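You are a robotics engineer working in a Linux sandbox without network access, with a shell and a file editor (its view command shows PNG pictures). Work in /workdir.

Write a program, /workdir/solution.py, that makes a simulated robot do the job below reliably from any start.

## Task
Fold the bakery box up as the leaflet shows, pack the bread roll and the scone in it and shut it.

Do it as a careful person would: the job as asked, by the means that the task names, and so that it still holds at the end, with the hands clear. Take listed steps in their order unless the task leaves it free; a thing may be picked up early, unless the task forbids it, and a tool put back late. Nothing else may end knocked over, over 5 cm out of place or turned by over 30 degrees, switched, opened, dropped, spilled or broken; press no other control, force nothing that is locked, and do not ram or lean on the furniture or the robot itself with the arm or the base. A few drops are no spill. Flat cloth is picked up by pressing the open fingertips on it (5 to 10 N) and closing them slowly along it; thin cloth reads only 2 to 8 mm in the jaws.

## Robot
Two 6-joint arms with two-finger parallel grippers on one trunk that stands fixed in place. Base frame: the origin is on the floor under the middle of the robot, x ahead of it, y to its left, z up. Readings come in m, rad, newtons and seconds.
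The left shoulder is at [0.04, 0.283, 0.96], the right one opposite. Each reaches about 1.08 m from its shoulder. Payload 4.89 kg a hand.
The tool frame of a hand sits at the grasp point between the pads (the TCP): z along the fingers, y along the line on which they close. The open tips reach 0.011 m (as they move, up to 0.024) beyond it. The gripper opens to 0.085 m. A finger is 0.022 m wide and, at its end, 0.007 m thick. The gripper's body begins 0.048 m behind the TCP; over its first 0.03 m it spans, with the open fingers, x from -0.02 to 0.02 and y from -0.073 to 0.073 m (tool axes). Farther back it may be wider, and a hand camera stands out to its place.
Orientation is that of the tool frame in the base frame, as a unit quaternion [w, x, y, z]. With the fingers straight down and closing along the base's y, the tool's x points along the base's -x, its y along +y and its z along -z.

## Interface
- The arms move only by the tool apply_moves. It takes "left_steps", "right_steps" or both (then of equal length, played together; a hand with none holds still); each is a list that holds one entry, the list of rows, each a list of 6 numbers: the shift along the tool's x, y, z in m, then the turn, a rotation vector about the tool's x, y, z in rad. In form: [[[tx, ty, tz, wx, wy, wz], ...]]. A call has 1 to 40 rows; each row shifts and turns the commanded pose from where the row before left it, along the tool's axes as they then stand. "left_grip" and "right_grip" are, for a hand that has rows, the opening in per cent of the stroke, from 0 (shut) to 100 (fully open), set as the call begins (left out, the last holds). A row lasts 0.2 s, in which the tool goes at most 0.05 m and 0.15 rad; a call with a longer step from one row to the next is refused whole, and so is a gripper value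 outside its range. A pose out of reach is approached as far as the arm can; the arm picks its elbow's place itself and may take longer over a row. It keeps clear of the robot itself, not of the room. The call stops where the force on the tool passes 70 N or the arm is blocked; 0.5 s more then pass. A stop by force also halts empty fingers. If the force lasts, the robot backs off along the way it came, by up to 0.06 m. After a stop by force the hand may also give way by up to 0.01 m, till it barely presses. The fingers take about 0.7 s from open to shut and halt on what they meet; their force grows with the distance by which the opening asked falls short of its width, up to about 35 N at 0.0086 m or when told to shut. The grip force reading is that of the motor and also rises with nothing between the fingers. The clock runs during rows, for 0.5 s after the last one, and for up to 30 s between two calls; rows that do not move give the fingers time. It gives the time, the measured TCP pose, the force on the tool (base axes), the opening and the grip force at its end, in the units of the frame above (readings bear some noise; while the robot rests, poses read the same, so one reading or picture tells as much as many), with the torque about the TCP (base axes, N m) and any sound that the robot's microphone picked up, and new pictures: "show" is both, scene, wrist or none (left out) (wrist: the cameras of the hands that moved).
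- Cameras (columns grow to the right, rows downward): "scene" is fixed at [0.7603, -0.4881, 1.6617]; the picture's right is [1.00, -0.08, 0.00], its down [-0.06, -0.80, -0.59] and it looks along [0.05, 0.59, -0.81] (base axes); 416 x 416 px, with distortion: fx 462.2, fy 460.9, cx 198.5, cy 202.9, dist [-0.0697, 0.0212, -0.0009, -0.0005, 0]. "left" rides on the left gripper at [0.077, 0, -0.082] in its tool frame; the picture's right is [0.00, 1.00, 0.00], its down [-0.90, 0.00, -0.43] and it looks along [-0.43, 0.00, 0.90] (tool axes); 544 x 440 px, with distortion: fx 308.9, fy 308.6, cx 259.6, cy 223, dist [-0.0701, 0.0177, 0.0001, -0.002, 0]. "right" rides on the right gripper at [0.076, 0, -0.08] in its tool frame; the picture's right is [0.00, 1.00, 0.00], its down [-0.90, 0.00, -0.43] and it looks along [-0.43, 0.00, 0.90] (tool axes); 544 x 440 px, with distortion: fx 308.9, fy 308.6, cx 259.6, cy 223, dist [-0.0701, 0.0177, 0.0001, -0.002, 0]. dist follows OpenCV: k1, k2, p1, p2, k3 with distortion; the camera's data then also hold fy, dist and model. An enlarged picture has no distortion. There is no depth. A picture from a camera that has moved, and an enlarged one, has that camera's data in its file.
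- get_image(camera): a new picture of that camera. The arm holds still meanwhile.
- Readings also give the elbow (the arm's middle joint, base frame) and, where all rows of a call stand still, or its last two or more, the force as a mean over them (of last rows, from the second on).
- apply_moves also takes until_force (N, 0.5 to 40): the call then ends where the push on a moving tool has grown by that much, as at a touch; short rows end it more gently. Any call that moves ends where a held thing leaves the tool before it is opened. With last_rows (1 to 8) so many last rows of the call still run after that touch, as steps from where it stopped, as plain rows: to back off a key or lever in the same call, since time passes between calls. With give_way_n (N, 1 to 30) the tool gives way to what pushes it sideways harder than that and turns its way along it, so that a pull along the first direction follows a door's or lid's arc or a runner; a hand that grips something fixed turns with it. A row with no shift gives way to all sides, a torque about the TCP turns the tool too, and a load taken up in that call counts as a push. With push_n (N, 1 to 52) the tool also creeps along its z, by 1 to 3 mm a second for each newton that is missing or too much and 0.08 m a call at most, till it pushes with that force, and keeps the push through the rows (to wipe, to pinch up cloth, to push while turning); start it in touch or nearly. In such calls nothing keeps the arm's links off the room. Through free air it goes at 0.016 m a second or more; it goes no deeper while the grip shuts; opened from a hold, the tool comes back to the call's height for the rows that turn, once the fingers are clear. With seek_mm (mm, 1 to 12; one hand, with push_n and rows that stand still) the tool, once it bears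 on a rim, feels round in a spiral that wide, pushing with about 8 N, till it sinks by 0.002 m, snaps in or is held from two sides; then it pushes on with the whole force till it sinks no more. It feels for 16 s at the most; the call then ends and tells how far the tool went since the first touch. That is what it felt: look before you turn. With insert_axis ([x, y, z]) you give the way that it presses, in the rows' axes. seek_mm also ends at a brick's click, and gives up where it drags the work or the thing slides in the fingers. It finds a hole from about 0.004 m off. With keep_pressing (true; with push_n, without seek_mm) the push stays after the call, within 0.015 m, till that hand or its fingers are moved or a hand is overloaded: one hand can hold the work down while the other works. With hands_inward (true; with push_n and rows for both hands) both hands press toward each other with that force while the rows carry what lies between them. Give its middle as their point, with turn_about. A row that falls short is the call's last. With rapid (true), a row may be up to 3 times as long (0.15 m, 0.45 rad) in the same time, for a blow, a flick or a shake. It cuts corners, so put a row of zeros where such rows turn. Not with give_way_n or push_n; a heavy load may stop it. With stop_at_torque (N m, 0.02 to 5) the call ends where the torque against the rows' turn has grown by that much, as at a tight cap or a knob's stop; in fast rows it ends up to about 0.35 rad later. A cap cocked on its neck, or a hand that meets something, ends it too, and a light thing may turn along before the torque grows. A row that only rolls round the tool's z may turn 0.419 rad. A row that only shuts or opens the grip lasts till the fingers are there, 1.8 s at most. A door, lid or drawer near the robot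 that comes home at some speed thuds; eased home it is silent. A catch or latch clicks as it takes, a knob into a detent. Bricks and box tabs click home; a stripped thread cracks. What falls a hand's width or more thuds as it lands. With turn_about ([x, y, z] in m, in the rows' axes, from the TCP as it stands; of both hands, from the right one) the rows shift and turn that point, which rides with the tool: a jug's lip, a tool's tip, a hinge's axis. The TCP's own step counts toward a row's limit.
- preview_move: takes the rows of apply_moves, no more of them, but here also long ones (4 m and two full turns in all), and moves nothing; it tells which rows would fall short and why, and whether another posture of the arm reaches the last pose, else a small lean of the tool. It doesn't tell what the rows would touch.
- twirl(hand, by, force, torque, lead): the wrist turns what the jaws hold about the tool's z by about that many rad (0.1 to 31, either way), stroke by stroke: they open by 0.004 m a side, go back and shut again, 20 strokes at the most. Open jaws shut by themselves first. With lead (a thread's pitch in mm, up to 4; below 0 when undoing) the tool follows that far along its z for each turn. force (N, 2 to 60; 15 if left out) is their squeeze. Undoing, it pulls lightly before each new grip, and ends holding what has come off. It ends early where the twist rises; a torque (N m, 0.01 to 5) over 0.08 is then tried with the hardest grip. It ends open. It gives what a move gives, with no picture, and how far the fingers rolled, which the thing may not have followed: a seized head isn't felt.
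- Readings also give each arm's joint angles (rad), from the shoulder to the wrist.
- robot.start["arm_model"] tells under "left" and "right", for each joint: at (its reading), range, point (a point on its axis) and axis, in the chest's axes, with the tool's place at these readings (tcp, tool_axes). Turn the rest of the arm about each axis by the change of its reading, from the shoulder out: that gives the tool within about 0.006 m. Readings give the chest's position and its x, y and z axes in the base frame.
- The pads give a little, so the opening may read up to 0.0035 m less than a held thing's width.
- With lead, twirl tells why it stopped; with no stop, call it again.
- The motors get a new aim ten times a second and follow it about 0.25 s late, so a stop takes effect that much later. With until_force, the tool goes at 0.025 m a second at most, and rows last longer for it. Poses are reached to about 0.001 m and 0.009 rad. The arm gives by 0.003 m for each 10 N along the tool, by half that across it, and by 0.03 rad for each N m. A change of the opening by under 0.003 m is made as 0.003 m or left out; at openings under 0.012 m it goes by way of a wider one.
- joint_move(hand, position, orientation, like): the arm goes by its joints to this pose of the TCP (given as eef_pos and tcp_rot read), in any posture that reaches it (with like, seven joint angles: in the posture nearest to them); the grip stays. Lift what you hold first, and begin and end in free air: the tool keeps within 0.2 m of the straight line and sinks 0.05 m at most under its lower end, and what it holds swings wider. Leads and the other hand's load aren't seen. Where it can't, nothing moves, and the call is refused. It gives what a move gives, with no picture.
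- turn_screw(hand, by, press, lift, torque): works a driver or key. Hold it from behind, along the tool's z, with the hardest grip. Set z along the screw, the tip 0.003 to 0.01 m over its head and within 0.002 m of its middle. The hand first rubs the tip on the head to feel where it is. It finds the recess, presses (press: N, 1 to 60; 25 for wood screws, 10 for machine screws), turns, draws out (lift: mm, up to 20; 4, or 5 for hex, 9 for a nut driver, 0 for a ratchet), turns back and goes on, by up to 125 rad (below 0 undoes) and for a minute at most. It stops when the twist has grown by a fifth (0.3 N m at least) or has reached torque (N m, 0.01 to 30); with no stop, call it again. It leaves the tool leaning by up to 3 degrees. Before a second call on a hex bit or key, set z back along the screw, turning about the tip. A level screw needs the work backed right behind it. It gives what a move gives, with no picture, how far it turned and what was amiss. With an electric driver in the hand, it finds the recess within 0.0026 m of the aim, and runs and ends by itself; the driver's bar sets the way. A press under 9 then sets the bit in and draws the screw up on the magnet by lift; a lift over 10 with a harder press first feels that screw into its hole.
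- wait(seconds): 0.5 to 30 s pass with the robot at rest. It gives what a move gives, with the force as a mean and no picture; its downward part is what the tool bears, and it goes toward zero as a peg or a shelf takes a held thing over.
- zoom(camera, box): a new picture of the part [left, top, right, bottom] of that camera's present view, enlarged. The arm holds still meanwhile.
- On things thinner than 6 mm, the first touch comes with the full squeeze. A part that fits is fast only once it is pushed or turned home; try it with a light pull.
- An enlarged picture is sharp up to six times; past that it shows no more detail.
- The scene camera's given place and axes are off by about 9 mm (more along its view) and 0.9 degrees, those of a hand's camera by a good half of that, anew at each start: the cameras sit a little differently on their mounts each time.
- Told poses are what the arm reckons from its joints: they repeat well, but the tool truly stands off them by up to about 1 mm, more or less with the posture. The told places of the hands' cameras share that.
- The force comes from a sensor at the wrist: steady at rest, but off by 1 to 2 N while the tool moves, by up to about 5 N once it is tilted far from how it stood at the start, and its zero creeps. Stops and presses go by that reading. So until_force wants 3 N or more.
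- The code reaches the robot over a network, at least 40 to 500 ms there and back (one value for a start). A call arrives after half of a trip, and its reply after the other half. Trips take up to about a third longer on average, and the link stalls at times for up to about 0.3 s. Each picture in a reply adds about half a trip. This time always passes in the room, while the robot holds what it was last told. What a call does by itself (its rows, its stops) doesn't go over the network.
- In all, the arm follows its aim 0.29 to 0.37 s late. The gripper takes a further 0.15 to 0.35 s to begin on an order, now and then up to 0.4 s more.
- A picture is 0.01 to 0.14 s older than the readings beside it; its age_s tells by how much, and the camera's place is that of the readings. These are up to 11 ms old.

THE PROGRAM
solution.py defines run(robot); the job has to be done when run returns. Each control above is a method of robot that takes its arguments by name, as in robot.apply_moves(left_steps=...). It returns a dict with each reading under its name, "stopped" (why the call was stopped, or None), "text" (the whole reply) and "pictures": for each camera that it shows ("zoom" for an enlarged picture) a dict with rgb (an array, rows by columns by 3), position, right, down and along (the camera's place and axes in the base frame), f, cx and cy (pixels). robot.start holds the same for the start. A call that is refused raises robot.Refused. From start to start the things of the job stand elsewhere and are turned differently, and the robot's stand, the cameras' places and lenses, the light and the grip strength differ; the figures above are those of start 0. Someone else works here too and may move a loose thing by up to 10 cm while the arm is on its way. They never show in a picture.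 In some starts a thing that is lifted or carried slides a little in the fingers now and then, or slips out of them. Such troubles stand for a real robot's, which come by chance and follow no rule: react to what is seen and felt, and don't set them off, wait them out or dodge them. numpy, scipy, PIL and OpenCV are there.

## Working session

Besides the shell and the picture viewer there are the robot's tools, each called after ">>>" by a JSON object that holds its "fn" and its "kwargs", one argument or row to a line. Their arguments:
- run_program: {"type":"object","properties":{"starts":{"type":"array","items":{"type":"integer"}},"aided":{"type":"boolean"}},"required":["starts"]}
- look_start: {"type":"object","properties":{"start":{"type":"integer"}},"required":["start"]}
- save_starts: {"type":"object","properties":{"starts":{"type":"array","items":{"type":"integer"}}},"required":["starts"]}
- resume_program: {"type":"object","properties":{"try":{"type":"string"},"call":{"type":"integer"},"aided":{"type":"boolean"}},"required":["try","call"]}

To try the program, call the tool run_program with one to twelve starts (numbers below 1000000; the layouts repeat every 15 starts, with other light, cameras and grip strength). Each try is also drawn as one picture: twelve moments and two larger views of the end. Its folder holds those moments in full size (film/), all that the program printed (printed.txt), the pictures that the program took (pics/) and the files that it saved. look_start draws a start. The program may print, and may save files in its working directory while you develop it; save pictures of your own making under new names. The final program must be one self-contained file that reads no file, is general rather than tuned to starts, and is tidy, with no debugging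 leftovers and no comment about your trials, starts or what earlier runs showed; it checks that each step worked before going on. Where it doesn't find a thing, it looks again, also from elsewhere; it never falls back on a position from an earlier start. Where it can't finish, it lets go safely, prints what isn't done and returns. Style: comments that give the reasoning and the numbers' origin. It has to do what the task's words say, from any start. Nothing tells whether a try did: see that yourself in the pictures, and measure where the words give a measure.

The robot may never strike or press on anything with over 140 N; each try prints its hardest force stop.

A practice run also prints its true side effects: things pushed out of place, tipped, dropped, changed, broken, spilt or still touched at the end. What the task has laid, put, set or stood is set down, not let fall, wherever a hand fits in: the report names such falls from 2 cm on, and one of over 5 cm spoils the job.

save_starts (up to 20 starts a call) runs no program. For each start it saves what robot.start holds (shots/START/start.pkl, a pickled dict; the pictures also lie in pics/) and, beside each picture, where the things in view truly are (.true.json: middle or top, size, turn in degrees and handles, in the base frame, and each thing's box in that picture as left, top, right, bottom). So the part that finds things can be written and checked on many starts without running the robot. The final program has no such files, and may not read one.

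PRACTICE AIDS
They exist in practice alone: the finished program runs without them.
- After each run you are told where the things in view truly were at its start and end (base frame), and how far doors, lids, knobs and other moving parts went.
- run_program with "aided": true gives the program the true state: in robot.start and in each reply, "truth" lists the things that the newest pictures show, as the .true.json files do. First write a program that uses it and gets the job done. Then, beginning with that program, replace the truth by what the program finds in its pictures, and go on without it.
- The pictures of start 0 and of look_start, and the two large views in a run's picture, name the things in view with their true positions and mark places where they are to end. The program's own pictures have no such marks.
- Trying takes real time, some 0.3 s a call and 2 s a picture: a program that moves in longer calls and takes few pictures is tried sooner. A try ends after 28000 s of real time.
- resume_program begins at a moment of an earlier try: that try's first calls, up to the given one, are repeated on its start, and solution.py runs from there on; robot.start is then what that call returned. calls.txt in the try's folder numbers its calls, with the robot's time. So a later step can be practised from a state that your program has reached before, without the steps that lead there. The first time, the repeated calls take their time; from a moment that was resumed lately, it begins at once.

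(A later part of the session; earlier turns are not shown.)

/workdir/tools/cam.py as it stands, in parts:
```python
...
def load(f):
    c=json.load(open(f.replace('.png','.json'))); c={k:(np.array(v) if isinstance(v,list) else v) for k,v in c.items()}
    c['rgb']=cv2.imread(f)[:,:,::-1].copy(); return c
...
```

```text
truly, at the end (base frame, m): bakery box middle [0.481, 0.015, 0.741], turned -91.0 degrees; bread roll middle [0.498, 0.048, 0.76], turned -44.0 degrees; bakery box inside top [0.485, 0.015, 0.742], turned -91.0 degrees; scone middle [0.478, -0.009, 0.76], turned -7.0 degrees; cooling board middle [0.634, -0.354, 0.745], turned -128.0 degrees; bakery box right wall top middle [0.48, -0.063, 0.795], turned to 92.9 degrees (shut 90.0, open 0.0); bakery box left wall top middle [0.482, 0.094, 0.795], turned to 89.2 degrees (shut 90.0, open 0.0); bakery box right outer wall middle [0.48, -0.066, 0.768], turned to 89.5 degrees (shut 90.0, open 0.0); bakery box left outer wall middle [0.482, 0.096, 0.768], turned to 89.5 degrees (shut 90.0, open 0.0); bakery box right front ear middle [0.45, -0.063, 0.767], turned to 89.4 degrees (shut 90.0, open 0.0); bakery box left front ear middle [0.453, 0.094, 0.767], turned to 89.4 degrees (shut 90.0, open 0.0); bakery box right inner wall middle [0.48, -0.061, 0.768], turned to 86.3 degrees (shut 90.0, open 0.0); bakery box right lid wing middle [0.479, -0.056, 0.773], turned to 92.7 degrees (shut 90.0, open 0.0); bakery box left inner wall middle [0.482, 0.091, 0.769], turned to 90.0 degrees (shut 90.0, open 0.0); bakery box left lid wing middle [0.481, 0.086, 0.773], turned to 95.7 degrees (shut 90.0, open 0.0); bakery box lid middle [0.481, 0.015, 0.793], turned to 90.9 degrees (shut 90.0, open 0.0)
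truly, parts that move: bakery box front wall turns from 90 (shut) to 0 (open) degrees: 0 at the start, -0.1 to 145.1 on the way, 89.1 at the end; bakery box left front ear turns from 90 (shut) to 0 (open) degrees: -0 at the start, -14.9 to 151.7 on the way, 89.4 at the end; bakery box left outer wall turns from 90 (shut) to 0 (open) degrees: -0 at the start, -0 to 90.4 on the way, 89.5 at the end; bakery box left wall top turns from 90 (shut) to 0 (open) degrees: -0 at the start, -0 to 95.4 on the way, 89.2 at the end; bakery box right front ear turns from 90 (shut) to 0 (open) degrees: -0 at the start, -14.9 to 154.7 on the way, 89.4 at the end; bakery box left inner wall turns from 90 (shut) to 0 (open) degrees: -0 at the start, -0.1 to 105.3 on the way, 90 at the end; bakery box right outer wall turns from 90 (shut) to 0 (open) degrees: -0 at the start, -0 to 90.5 on the way, 89.5 at the end; bakery box left back ear turns from 90 (shut) to 0 (open) degrees: 0 at the start, -11.8 to 149.4 on the way, 89.5 at the end
The box is folded, packed and shut.

start 252: the program ran to its end; ended at 1218 s after 452 calls; force stops 0; side effects: none; picture: runs/077_start252/film.png
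truly, at the start (base frame, m): bakery box middle [0.569, -0.028, 0.741], turned -72.0 degrees; bread roll middle [0.693, -0.409, 0.768], turned 99.0 degrees; bakery box inside top [0.573, -0.027, 0.742], turned -72.0 degrees; scone middle [0.679, -0.315, 0.768], turned 99.0 degrees; bakery box left outer wall middle [0.535, 0.074, 0.741], turned to -0.0 degrees (shut 90.0, open 0.0); bakery box left wall top middle [0.526, 0.102, 0.741], turned to -0.0 degrees (shut 90.0, open 0.0); bakery box left back ear middle [0.61, 0.091, 0.741], turned to 0.0 degrees (shut 90.0, open 0.0); bakery box left front ear middle [0.465, 0.043, 0.741], turned to -0.0 degrees (shut 90.0, open 0.0); bakery box back wall middle [0.643, -0.004, 0.741], turned to -0.0 degrees (shut 90.0, open 0.0); bakery box left inner wall middle [0.517, 0.129, 0.741], turned to -0.0 degrees (shut 90.0, open 0.0); bakery box front wall middle [0.495, -0.053, 0.741], turned to 0.0 degrees (shut 90.0, open 0.0); cooling board middle [0.686, -0.362, 0.745], turned 9.0 degrees; bakery box left lid wing middle [0.688, 0.109, 0.741], turned to 0.0 degrees (shut 90.0, open 0.0); bakery box lid middle [0.716, 0.02, 0.741], turned to -0.0 degrees (shut 90.0, open 0.0); bakery box right front ear middle [0.528, -0.148, 0.741], turned to -0.0 degrees (shut 90.0, open 0.0); bakery box right outer wall middle [0.603, -0.131, 0.741], turned to -0.0 degrees (shut 90.0, open 0.0)
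truly, at the end (base frame, m): bakery box middle [0.475, 0.011, 0.741], turned -91.0 degrees; bread roll middle [0.463, -0.02, 0.76], turned 160.0 degrees; bakery box inside top [0.479, 0.011, 0.742], turned -91.0 degrees; scone middle [0.491, 0.039, 0.76], turned 113.0 degrees; bakery box left wall top middle [0.477, 0.09, 0.795], turned to 92.3 degrees (shut 90.0, open 0.0); bakery box right wall top middle [0.474, -0.067, 0.795], turned to 91.1 degrees (shut 90.0, open 0.0); bakery box left outer wall middle [0.477, 0.092, 0.768], turned to 89.5 degrees (shut 90.0, open 0.0); bakery box left front ear middle [0.447, 0.091, 0.767], turned to 89.4 degrees (shut 90.0, open 0.0); bakery box right outer wall middle [0.474, -0.07, 0.768], turned to 89.5 degrees (shut 90.0, open 0.0); bakery box right front ear middle [0.444, -0.067, 0.767], turned to 89.4 degrees (shut 90.0, open 0.0); bakery box left inner wall middle [0.477, 0.087, 0.769], turned to 87.0 degrees (shut 90.0, open 0.0); bakery box left lid wing middle [0.476, 0.083, 0.773], turned to 93.1 degrees (shut 90.0, open 0.0); cooling board middle [0.686, -0.362, 0.745], turned 9.0 degrees; bakery box right inner wall middle [0.474, -0.064, 0.769], turned to 88.1 degrees (shut 90.0, open 0.0); bakery box right lid wing middle [0.473, -0.059, 0.773], turned to 94.7 degrees (shut 90.0, open 0.0); bakery box lid middle [0.475, 0.011, 0.793], turned to 91.1 degrees (shut 90.0, open 0.0)
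truly, parts that move: bakery box left outer wall turns from 90 (shut) to 0 (open) degrees: -0 at the start, -0 to 90.3 on the way, 89.5 at the end; bakery box left wall top turns from 90 (shut) to 0 (open) degrees: -0 at the start, -0.1 to 99.4 on the way, 92.3 at the end; bakery box left back ear turns from 90 (shut) to 0 (open) degrees: 0 at the start, -18.1 to 144.3 on the way, 89.5 at the end; bakery box left front ear turns from 90 (shut) to 0 (open) degrees: -0 at the start, -15 to 155.7 on the way, 89.4 at the end; bakery box back wall turns from 90 (shut) to 0 (open) degrees: -0 at the start, -0.5 to 145.6 on the way, 91.2 at the end; bakery box left inner wall turns from 90 (shut) to 0 (open) degrees: -0 at the start, -0.2 to 104.7 on the way, 87 at the end; bakery box front wall turns from 90 (shut) to 0 (open) degrees: 0 at the start, 0 to 145.1 on the way, 89.2 at the end; bakery box left lid wing turns from 90 (shut) to 0 (open) degrees: 0 at the start, 0 to 157.9 on the way, 93.1 at the end
The box is folded, packed and shut.

start 253: the program ran to its end; ended at 1007 s after 413 calls; force stops 0; side effects: none; picture: runs/077_start253/film.png
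truly, at the start (base frame, m): bakery box middle [0.684, -0.024, 0.741], turned -93.0 degrees; bread roll middle [0.73, -0.375, 0.768], turned 70.0 degrees; bakery box inside top [0.688, -0.024, 0.742], turned -93.0 degrees; scone middle [0.762, -0.284, 0.768], turned 70.0 degrees; bakery box left front ear middle [0.613, 0.081, 0.741], turned to -0.0 degrees (shut 90.0, open 0.0); bakery box front wall middle [0.606, -0.019, 0.741], turned to 0.0 degrees (shut 90.0, open 0.0); bakery box left outer wall middle [0.69, 0.084, 0.741], turned to -0.0 degrees (shut 90.0, open 0.0); bakery box left wall top middle [0.692, 0.113, 0.741], turned to -0.0 degrees (shut 90.0, open 0.0); bakery box left inner wall middle [0.693, 0.142, 0.741], turned to -0.0 degrees (shut 90.0, open 0.0); cooling board middle [0.746, -0.33, 0.745], turned -20.0 degrees; bakery box left back ear middle [0.766, 0.072, 0.741], turned to 0.0 degrees (shut 90.0, open 0.0); bakery box right front ear middle [0.602, -0.119, 0.741], turned to -0.0 degrees (shut 90.0, open 0.0); bakery box back wall middle [0.762, -0.028, 0.741], turned to -0.0 degrees (shut 90.0, open 0.0); bakery box right outer wall middle [0.677, -0.131, 0.741], turned to -0.0 degrees (shut 90.0, open 0.0); bakery box right inner wall middle [0.674, -0.189, 0.741], turned to -0.0 degrees (shut 90.0, open 0.0); bakery box right wall top middle [0.676, -0.161, 0.741], turned to -0.0 degrees (shut 90.0, open 0.0)
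truly, at the end (base frame, m): bakery box middle [0.574, 0.043, 0.741], turned -91.0 degrees; bread roll middle [0.569, 0.011, 0.76], turned 95.0 degrees; bakery box inside top [0.578, 0.043, 0.742], turned -91.0 degrees; scone middle [0.597, 0.075, 0.76], turned 67.0 degrees; bakery box left wall top middle [0.576, 0.122, 0.795], turned to 92.4 degrees (shut 90.0, open 0.0); bakery box right wall top middle [0.573, -0.036, 0.795], turned to 89.4 degrees (shut 90.0, open 0.0); bakery box left front ear middle [0.546, 0.122, 0.767], turned to 89.4 degrees (shut 90.0, open 0.0); bakery box left outer wall middle [0.576, 0.124, 0.768], turned to 89.5 degrees (shut 90.0, open 0.0); bakery box right front ear middle [0.544, -0.035, 0.767], turned to 89.4 degrees (shut 90.0, open 0.0); bakery box right outer wall middle [0.573, -0.038, 0.768], turned to 89.5 degrees (shut 90.0, open 0.0); bakery box left inner wall middle [0.576, 0.119, 0.769], turned to 86.8 degrees (shut 90.0, open 0.0); bakery box left lid wing middle [0.575, 0.115, 0.773], turned to 92.6 degrees (shut 90.0, open 0.0); cooling board middle [0.746, -0.33, 0.745], turned -20.0 degrees; bakery box right inner wall middle [0.573, -0.033, 0.769], turned to 89.8 degrees (shut 90.0, open 0.0); bakery box right lid wing middle [0.573, -0.028, 0.773], turned to 93.5 degrees (shut 90.0, open 0.0); bakery box lid middle [0.574, 0.043, 0.793], turned to 90.7 degrees (shut 90.0, open 0.0)
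truly, parts that move: bakery box left front ear turns from 90 (shut) to 0 (open) degrees: -0 at the start, -14.5 to 153.2 on the way, 89.4 at the end; bakery box front wall turns from 90 (shut) to 0 (open) degrees: 0 at the start, -0.1 to 144.9 on the way, 89.1 at the end; bakery box left outer wall turns from 90 (shut) to 0 (open) degrees: -0 at the start, -0 to 90.4 on the way, 89.5 at the end; bakery box left wall top turns from 90 (shut) to 0 (open) degrees: -0 at the start, -0.1 to 102.3 on the way, 92.4 at the end; bakery box left inner wall turns from 90 (shut) to 0 (open) degrees: -0 at the start, -0.2 to 106.4 on the way, 86.8 at the end; bakery box left back ear turns from 90 (shut) to 0 (open) degrees: 0 at the start, -21.1 to 147.4 on the way, 89.5 at the end; bakery box right front ear turns from 90 (shut) to 0 (open) degrees: -0 at the start, -14.5 to 155 on the way, 89.4 at the end; bakery box back wall turns from 90 (shut) to 0 (open) degrees: -0 at the start, -0.4 to 146.6 on the way, 91.3 at the end
The box is folded, packed and shut.

start 255: the program ran to its end; ended at 1109 s after 417 calls; force stops 0; side effects: none; picture: runs/077_start255/film.png
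truly, at the start (base frame, m): bakery box middle [0.77, 0.078, 0.741], turned -53.0 degrees; bread roll middle [1.024, -0.138, 0.768], turned 108.0 degrees; bakery box inside top [0.773, 0.08, 0.742], turned -53.0 degrees; scone middle [0.994, -0.047, 0.768], turned 108.0 degrees; bakery box left inner wall middle [0.67, 0.21, 0.741], turned to -0.0 degrees (shut 90.0, open 0.0); bakery box left wall top middle [0.687, 0.187, 0.741], turned to -0.0 degrees (shut 90.0, open 0.0); bakery box left outer wall middle [0.705, 0.164, 0.741], turned to -0.0 degrees (shut 90.0, open 0.0); bakery box left back ear middle [0.77, 0.204, 0.741], turned to 0.0 degrees (shut 90.0, open 0.0); bakery box left front ear middle [0.648, 0.112, 0.741], turned to -0.0 degrees (shut 90.0, open 0.0); bakery box right front ear middle [0.77, -0.048, 0.741], turned to -0.0 degrees (shut 90.0, open 0.0); bakery box left lid wing middle [0.839, 0.246, 0.741], turned to 0.0 degrees (shut 90.0, open 0.0); bakery box front wall middle [0.708, 0.031, 0.741], turned to 0.0 degrees (shut 90.0, open 0.0); bakery box back wall middle [0.832, 0.125, 0.741], turned to -0.0 degrees (shut 90.0, open 0.0); bakery box right inner wall middle [0.87, -0.054, 0.741], turned to -0.0 degrees (shut 90.0, open 0.0); bakery box right wall top middle [0.853, -0.032, 0.741], turned to -0.0 degrees (shut 90.0, open 0.0); bakery box right outer wall middle [0.835, -0.008, 0.741], turned to -0.0 degrees (shut 90.0, open 0.0)
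truly, at the end (base frame, m): bakery box left wall top middle [0.607, 0.174, 0.795], turned to 90.2 degrees (shut 90.0, open 0.0); bakery box left outer wall middle [0.606, 0.176, 0.768], turned to 89.5 degrees (shut 90.0, open 0.0); bakery box right front ear middle [0.661, 0.023, 0.767], turned to 89.4 degrees (shut 90.0, open 0.0); bakery box left lid wing middle [0.61, 0.167, 0.774], turned to 93.3 degrees (shut 90.0, open 0.0); bakery box right wall top middle [0.686, 0.038, 0.795], turned to 91.3 degrees (shut 90.0, open 0.0); bakery box right outer wall middle [0.687, 0.036, 0.768], turned to 89.5 degrees (shut 90.0, open 0.0); bakery box right lid wing middle [0.681, 0.045, 0.774], turned to 95.7 degrees (shut 90.0, open 0.0); bakery box right inner wall middle [0.685, 0.04, 0.769], turned to 87.9 degrees (shut 90.0, open 0.0); bakery box front wall middle [0.602, 0.08, 0.768], turned to 89.0 degrees (shut 90.0, open 0.0); bakery box tuck flap middle [0.604, 0.081, 0.768], turned to 89.5 degrees (shut 90.0, open 0.0); bakery box lid middle [0.646, 0.106, 0.794], turned to 90.1 degrees (shut 90.0, open 0.0); bakery box back wall middle [0.69, 0.131, 0.768], turned to 91.4 degrees (shut 90.0, open 0.0)
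truly, parts that move: bakery box left inner wall turns from 90 (shut) to 0 (open) degrees: -0 at the start, -0.1 to 93.3 on the way, 89 at the end; bakery box left wall top turns from 90 (shut) to 0 (open) degrees: -0 at the start, -0.1 to 101 on the way, 90.2 at the end; bakery box left outer wall turns from 90 (shut) to 0 (open) degrees: -0 at the start, -0 to 90.3 on the way, 89.5 at the end; bakery box left back ear turns from 90 (shut) to 0 (open) degrees: 0 at the start, -18.8 to 148 on the way, 89.5 at the end; bakery box left front ear turns from 90 (shut) to 0 (open) degrees: -0 at the start, -13.9 to 155.6 on the way, 89.4 at the end; bakery box right front ear turns from 90 (shut) to 0 (open) degrees: -0 at the start, -13.9 to 153.5 on the way, 89.4 at the end; bakery box left lid wing turns from 90 (shut) to 0 (open) degrees: 0 at the start, 0 to 158.9 on the way, 93.3 at the end; bakery box front wall turns from 90 (shut) to 0 (open) degrees: 0 at the start, 0 to 144.6 on the way, 89 at the end
The box is folded, packed and shut.
```

```bash
cd /workdir; cmp solution.py final_077.py && cmp solution.py runs/077_start239/solution.py && echo "solution.py = tested build"; 
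python3 - <<'E'
import glob,json,cv2,numpy as np
top,side=[],[]
for d in sorted(glob.glob('/workdir/runs/077_*')):
    P=[p for p in sorted(glob.glob(d+'/pics/*.png')) if '000_' not in p]
    z=[json.load(open(p[:-4]+'.json'))['along'][2] for p in P]
    k=max(i for i,v in enumerate(z) if v<-0.8)
    def crop(p):
        im=cv2.imread(p)[30:360,110:430].copy(); cv2.putText(im,d[-3:]+' '+p.split('/')[-1][:-4],(4,16),0,0.55,(0,0,255),2); return im
    top.append(crop(P[k])); side.append(crop(P[-1])); print(d[-3:],len(P),'pictures',open(d+'/printed.txt').read().strip().splitlines())
cv2.imwrite('/tmp/end.png',np.vstack([np.hstack(r) for r in (top[:6],side[:6],top[6:],side[6:])]))
E
```

```text
solution.py = tested build
239 31 pictures ['The box is folded, packed and shut.']
240 31 pictures ['The box is folded, packed and shut.']
241 30 pictures ['The box is folded, packed and shut.']
243 30 pictures ['The box is folded, packed and shut.']
244 31 pictures ['The box is folded, packed and shut.']
247 30 pictures ['The box is folded, packed and shut.']
249 34 pictures ['Trouble at "shut the lid": the flap has landed on the front wall', 'The box is folded, packed and shut.']
250 39 pictures ['The box is folded, packed and shut.']
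251 34 pictures ['The box is folded, packed and shut.']
252 33 pictures ['The box is folded, packed and shut.']
253 30 pictures ['The box is folded, packed and shut.']
255 30 pictures ['The box is folded, packed and shut.']
```

View /tmp/end.png

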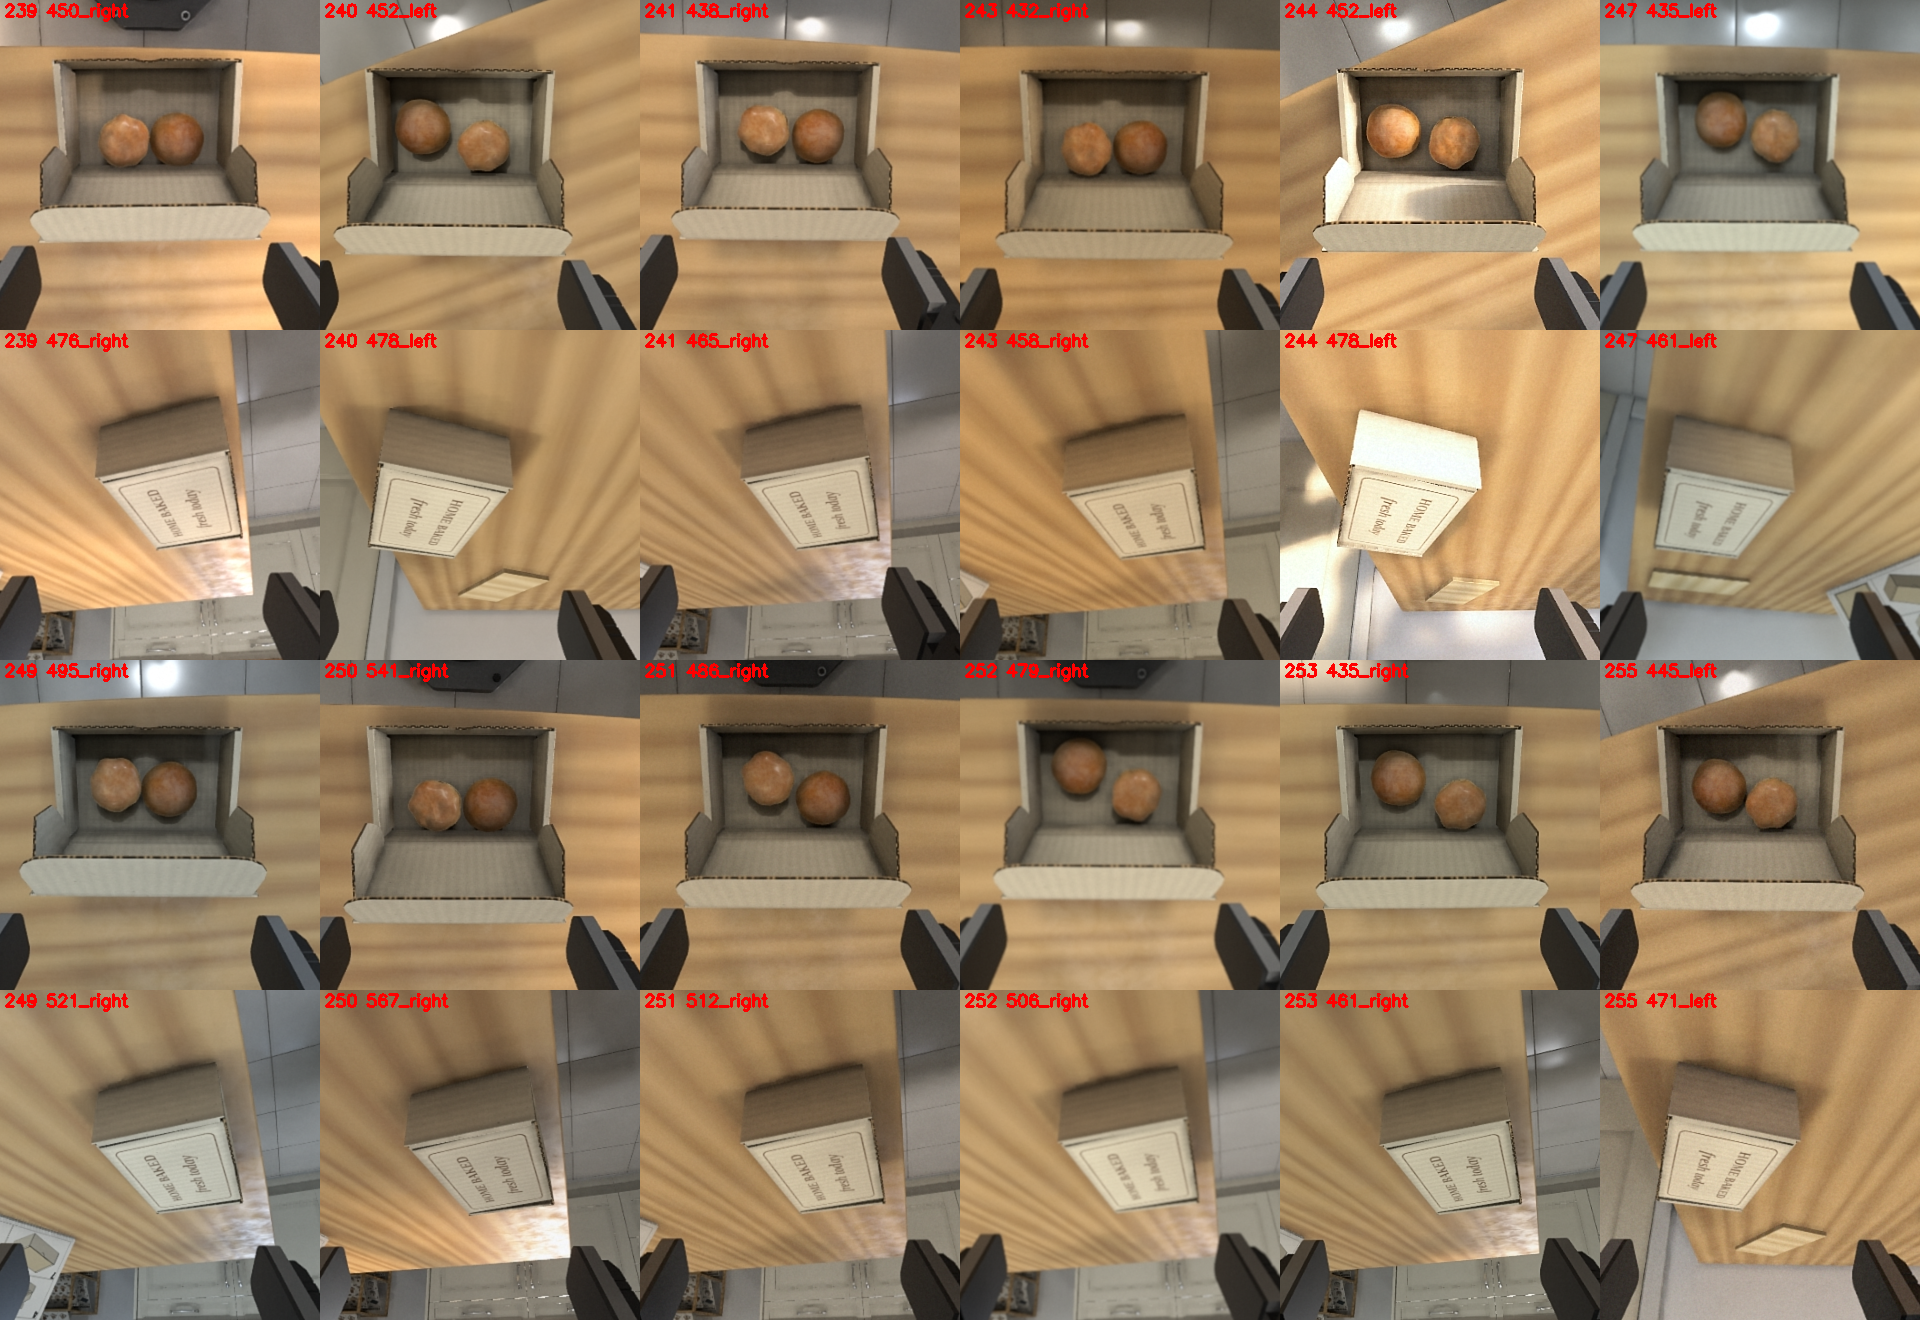

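View /workdir/runs/077_start240/film.png

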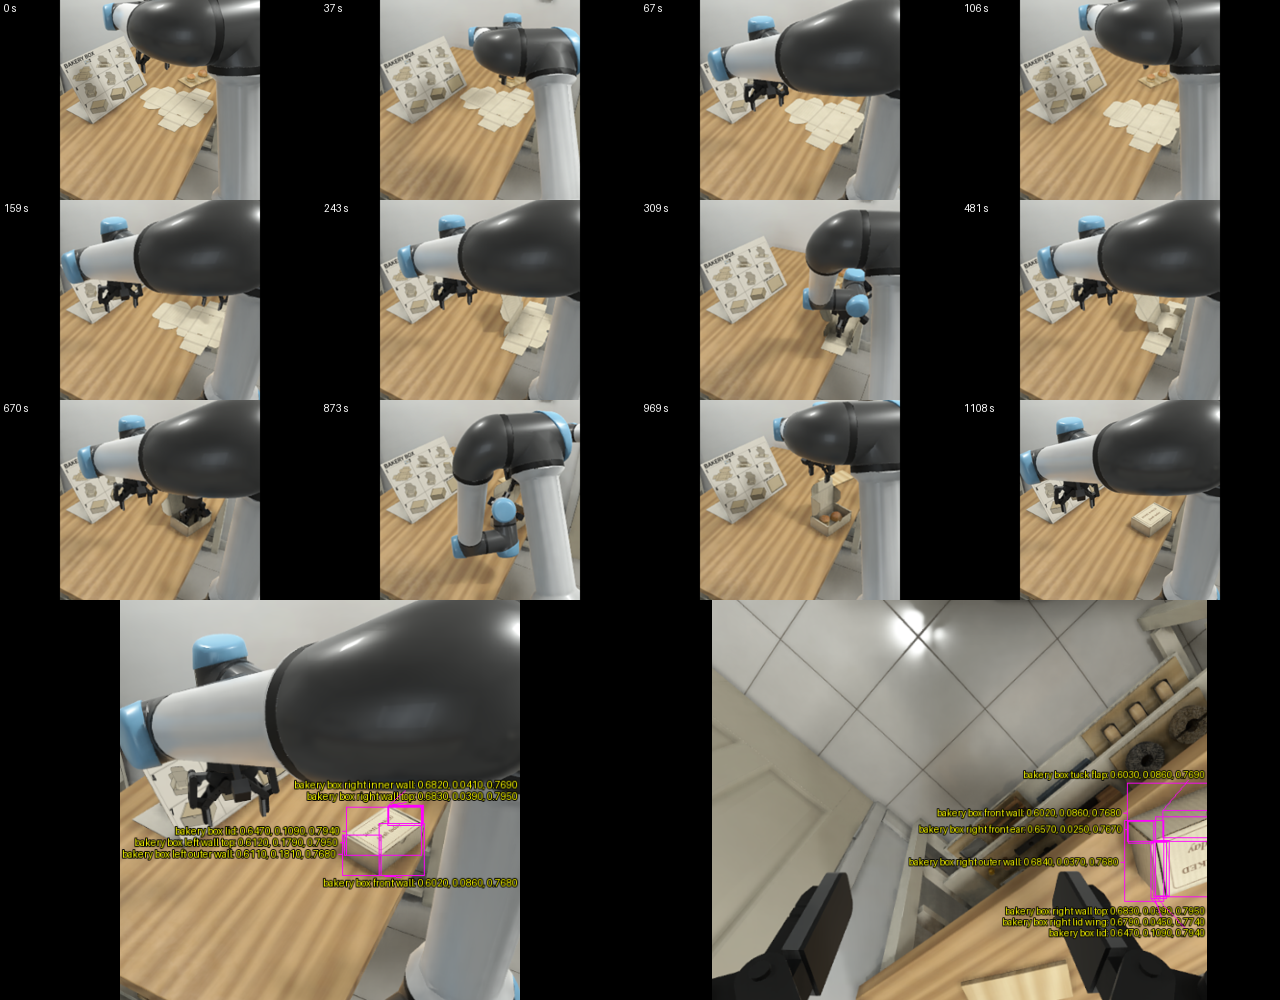

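```bash
cd /workdir; python3 - <<'E'
import glob,cv2,numpy as np
rows=[]
for n in (250,251,252):
    P=[p for p in sorted(glob.glob(f'/workdir/runs/077_start{n}/pics/*.png')) if '000_' not in p]
    print(n,[p.split('/')[-1][:-4] for p in P])
    P=P[12:-5]; ims=[]
    for p in P:
        im=cv2.resize(cv2.imread(p)[10:380,60:480],(240,212),interpolation=cv2.INTER_AREA); cv2.putText(im,f'{n} '+p.split('/')[-1][:-4],(3,13),0,0.45,(0,0,255),1); ims.append(im)
    ims+=[ims[0]*0]*(-len(ims)%8); rows+=[np.hstack(ims[i:i+8]) for i in range(0,len(ims),8)]
cv2.imwrite('/tmp/redo.png',np.vstack(rows))
E
echo ---; grep -nE "open\(|pickle|truth|print\(|imwrite|\b(run|start|try|trial)s? [0-9]{2,}" solution.py; awk 'length>120' solution.py; python3 -m pyflakes solution.py 2>&1 | head
```

```text
250 ['005_left', '010_right', '015_left', '020_right', '039_right', '045_left', '049_left', '053_left', '058_right', '062_right', '066_right', '080_right', '094_right', '108_right', '141_right', '161_left', '195_right', '199_right', '211_right', '244_left', '248_left', '267_right', '316_left', '347_right', '357_right', '362_right', '365_right', '396_right', '400_right', '403_right', '431_right', '436_right', '440_right', '477_right', '496_left', '517_right', '537_right', '541_right', '567_right']
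251 ['004_left', '010_right', '015_right', '019_right', '040_right', '045_left', '049_left', '053_left', '058_right', '062_right', '066_right', '080_right', '093_right', '126_right', '147_left', '181_right', '185_right', '217_left', '221_left', '240_right', '291_left', '328_right', '340_right', '344_right', '347_right', '378_right', '383_right', '386_right', '422_right', '442_left', '462_right', '483_right', '486_right', '512_right']
252 ['005_left', '010_right', '015_right', '020_right', '040_right', '045_left', '049_left', '053_left', '059_right', '063_right', '067_right', '081_right', '095_right', '128_right', '148_left', '183_right', '212_left', '263_left', '277_right', '289_right', '320_right', '331_right', '336_right', '339_right', '375_right', '380_right', '383_right', '414_right', '434_left', '454_right', '475_right', '479_right', '506_right']
---
1673:    def reopen(self, hand):
1721:                self.reopen(hand)
1779:                print(f'The {NAME[hand]} hand is not clear: {trouble}')
1787:            print(f'Trouble at "{what}": {trouble}')
1817:        print('Not done: ' + '; '.join(left) + '.')
1819:        print('The box is folded, packed and shut.')
python3.13: No module named pyflakes
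```

View /tmp/redo.png

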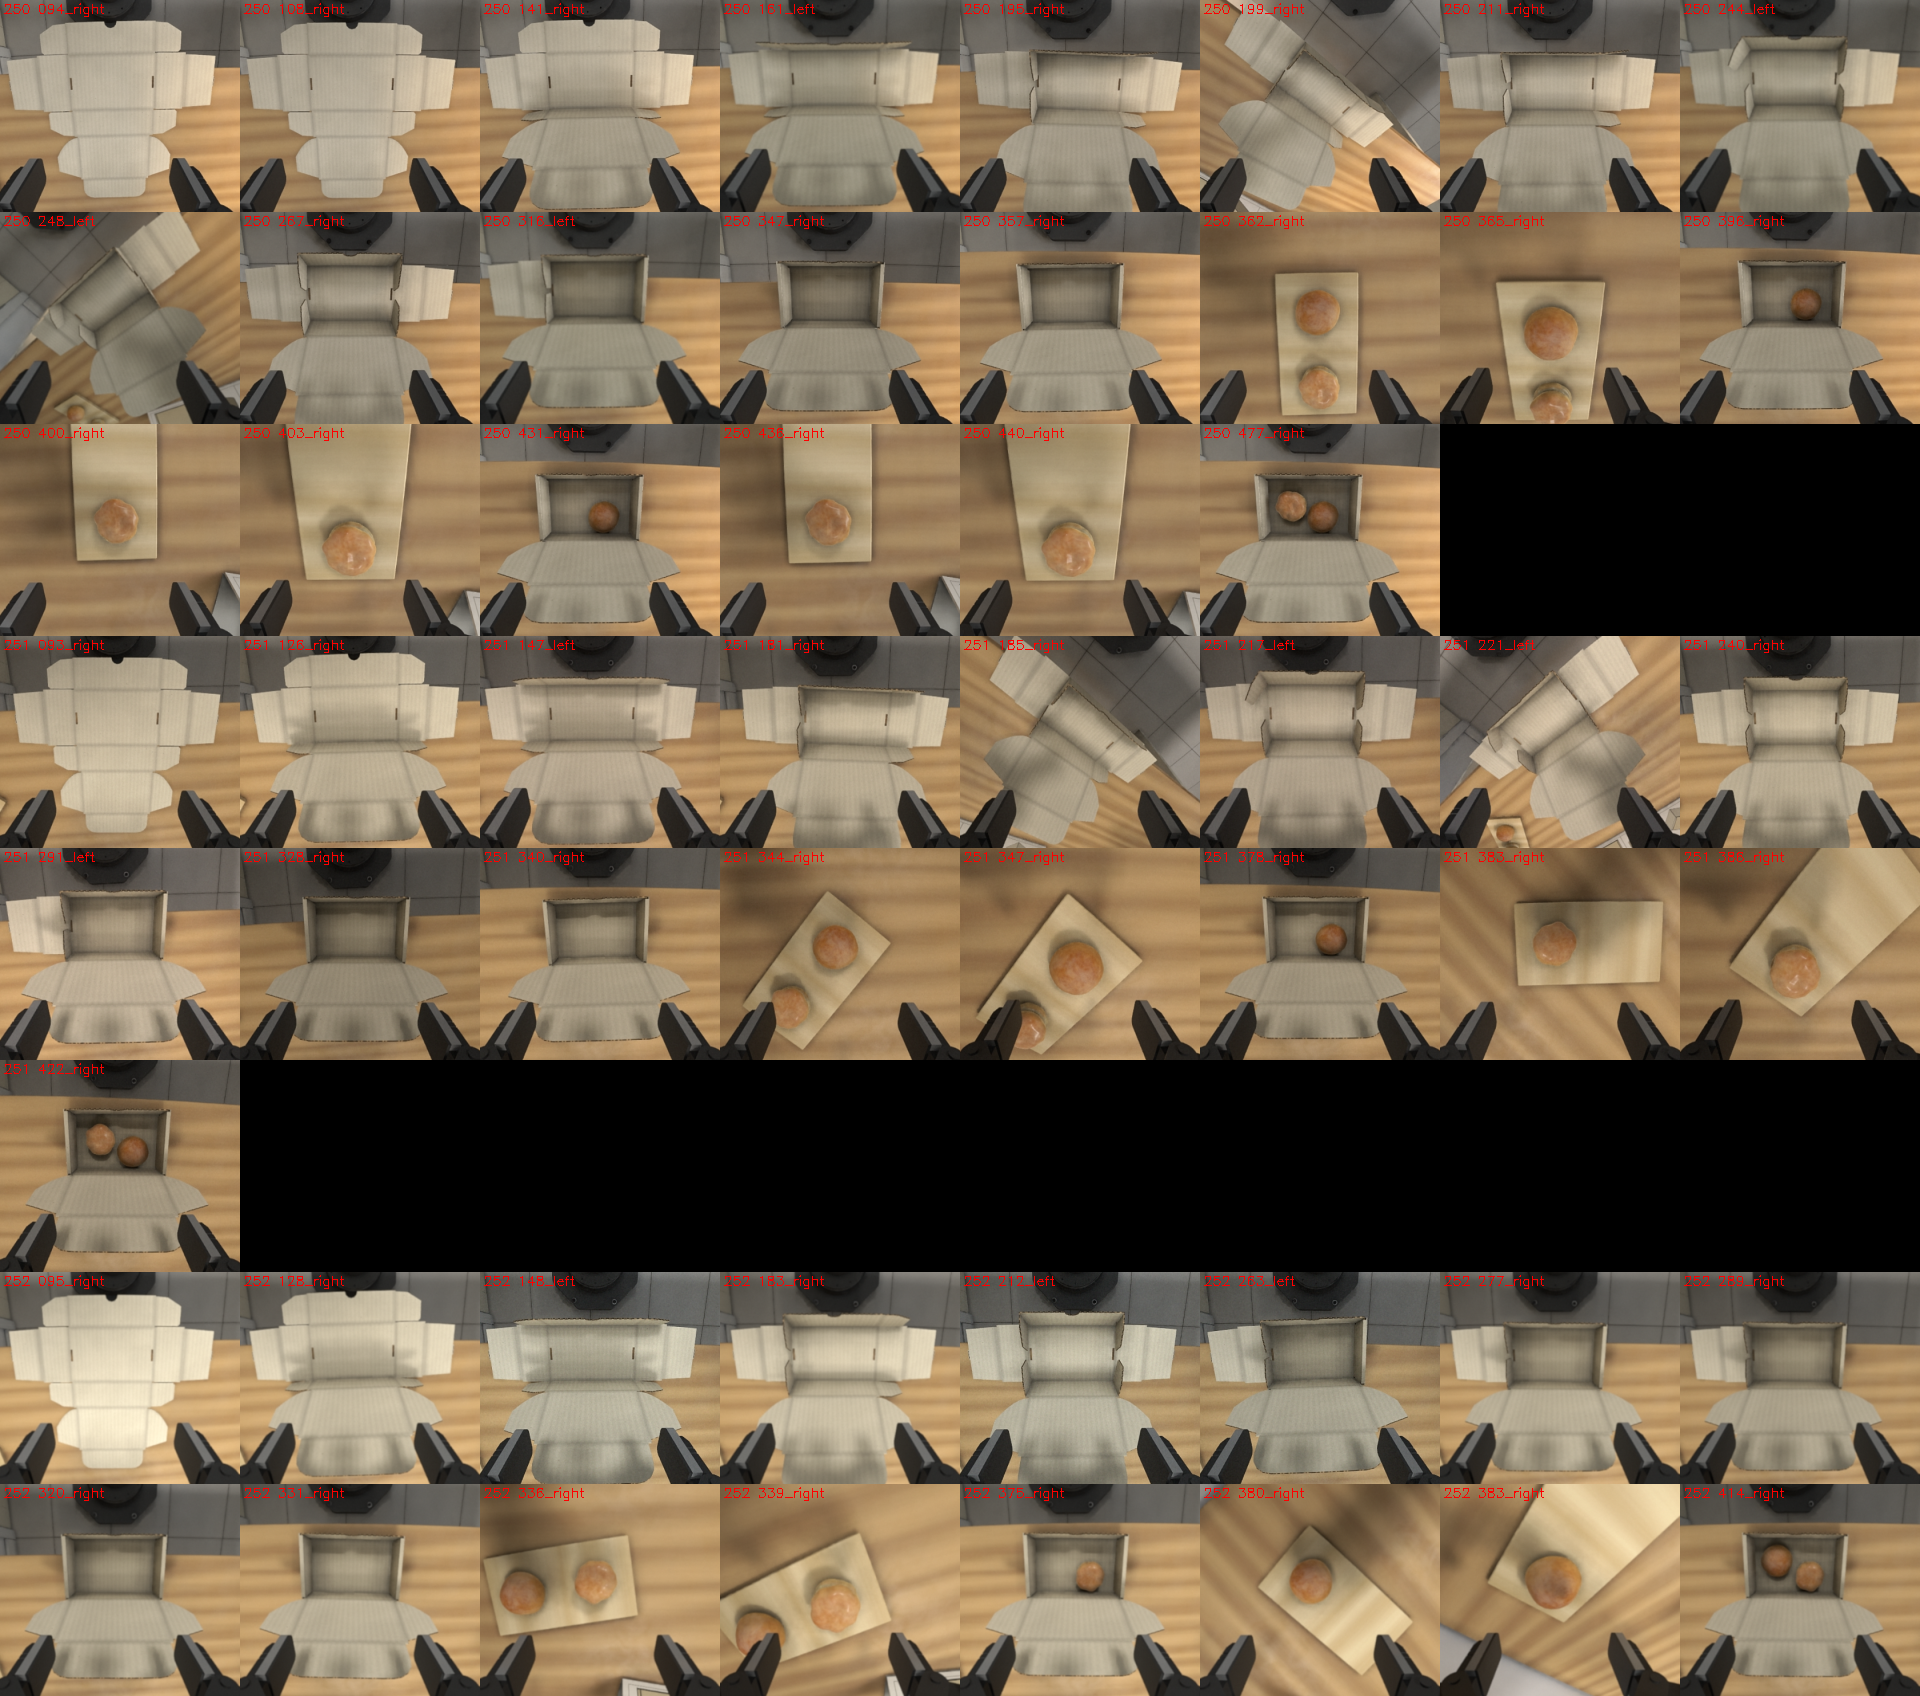

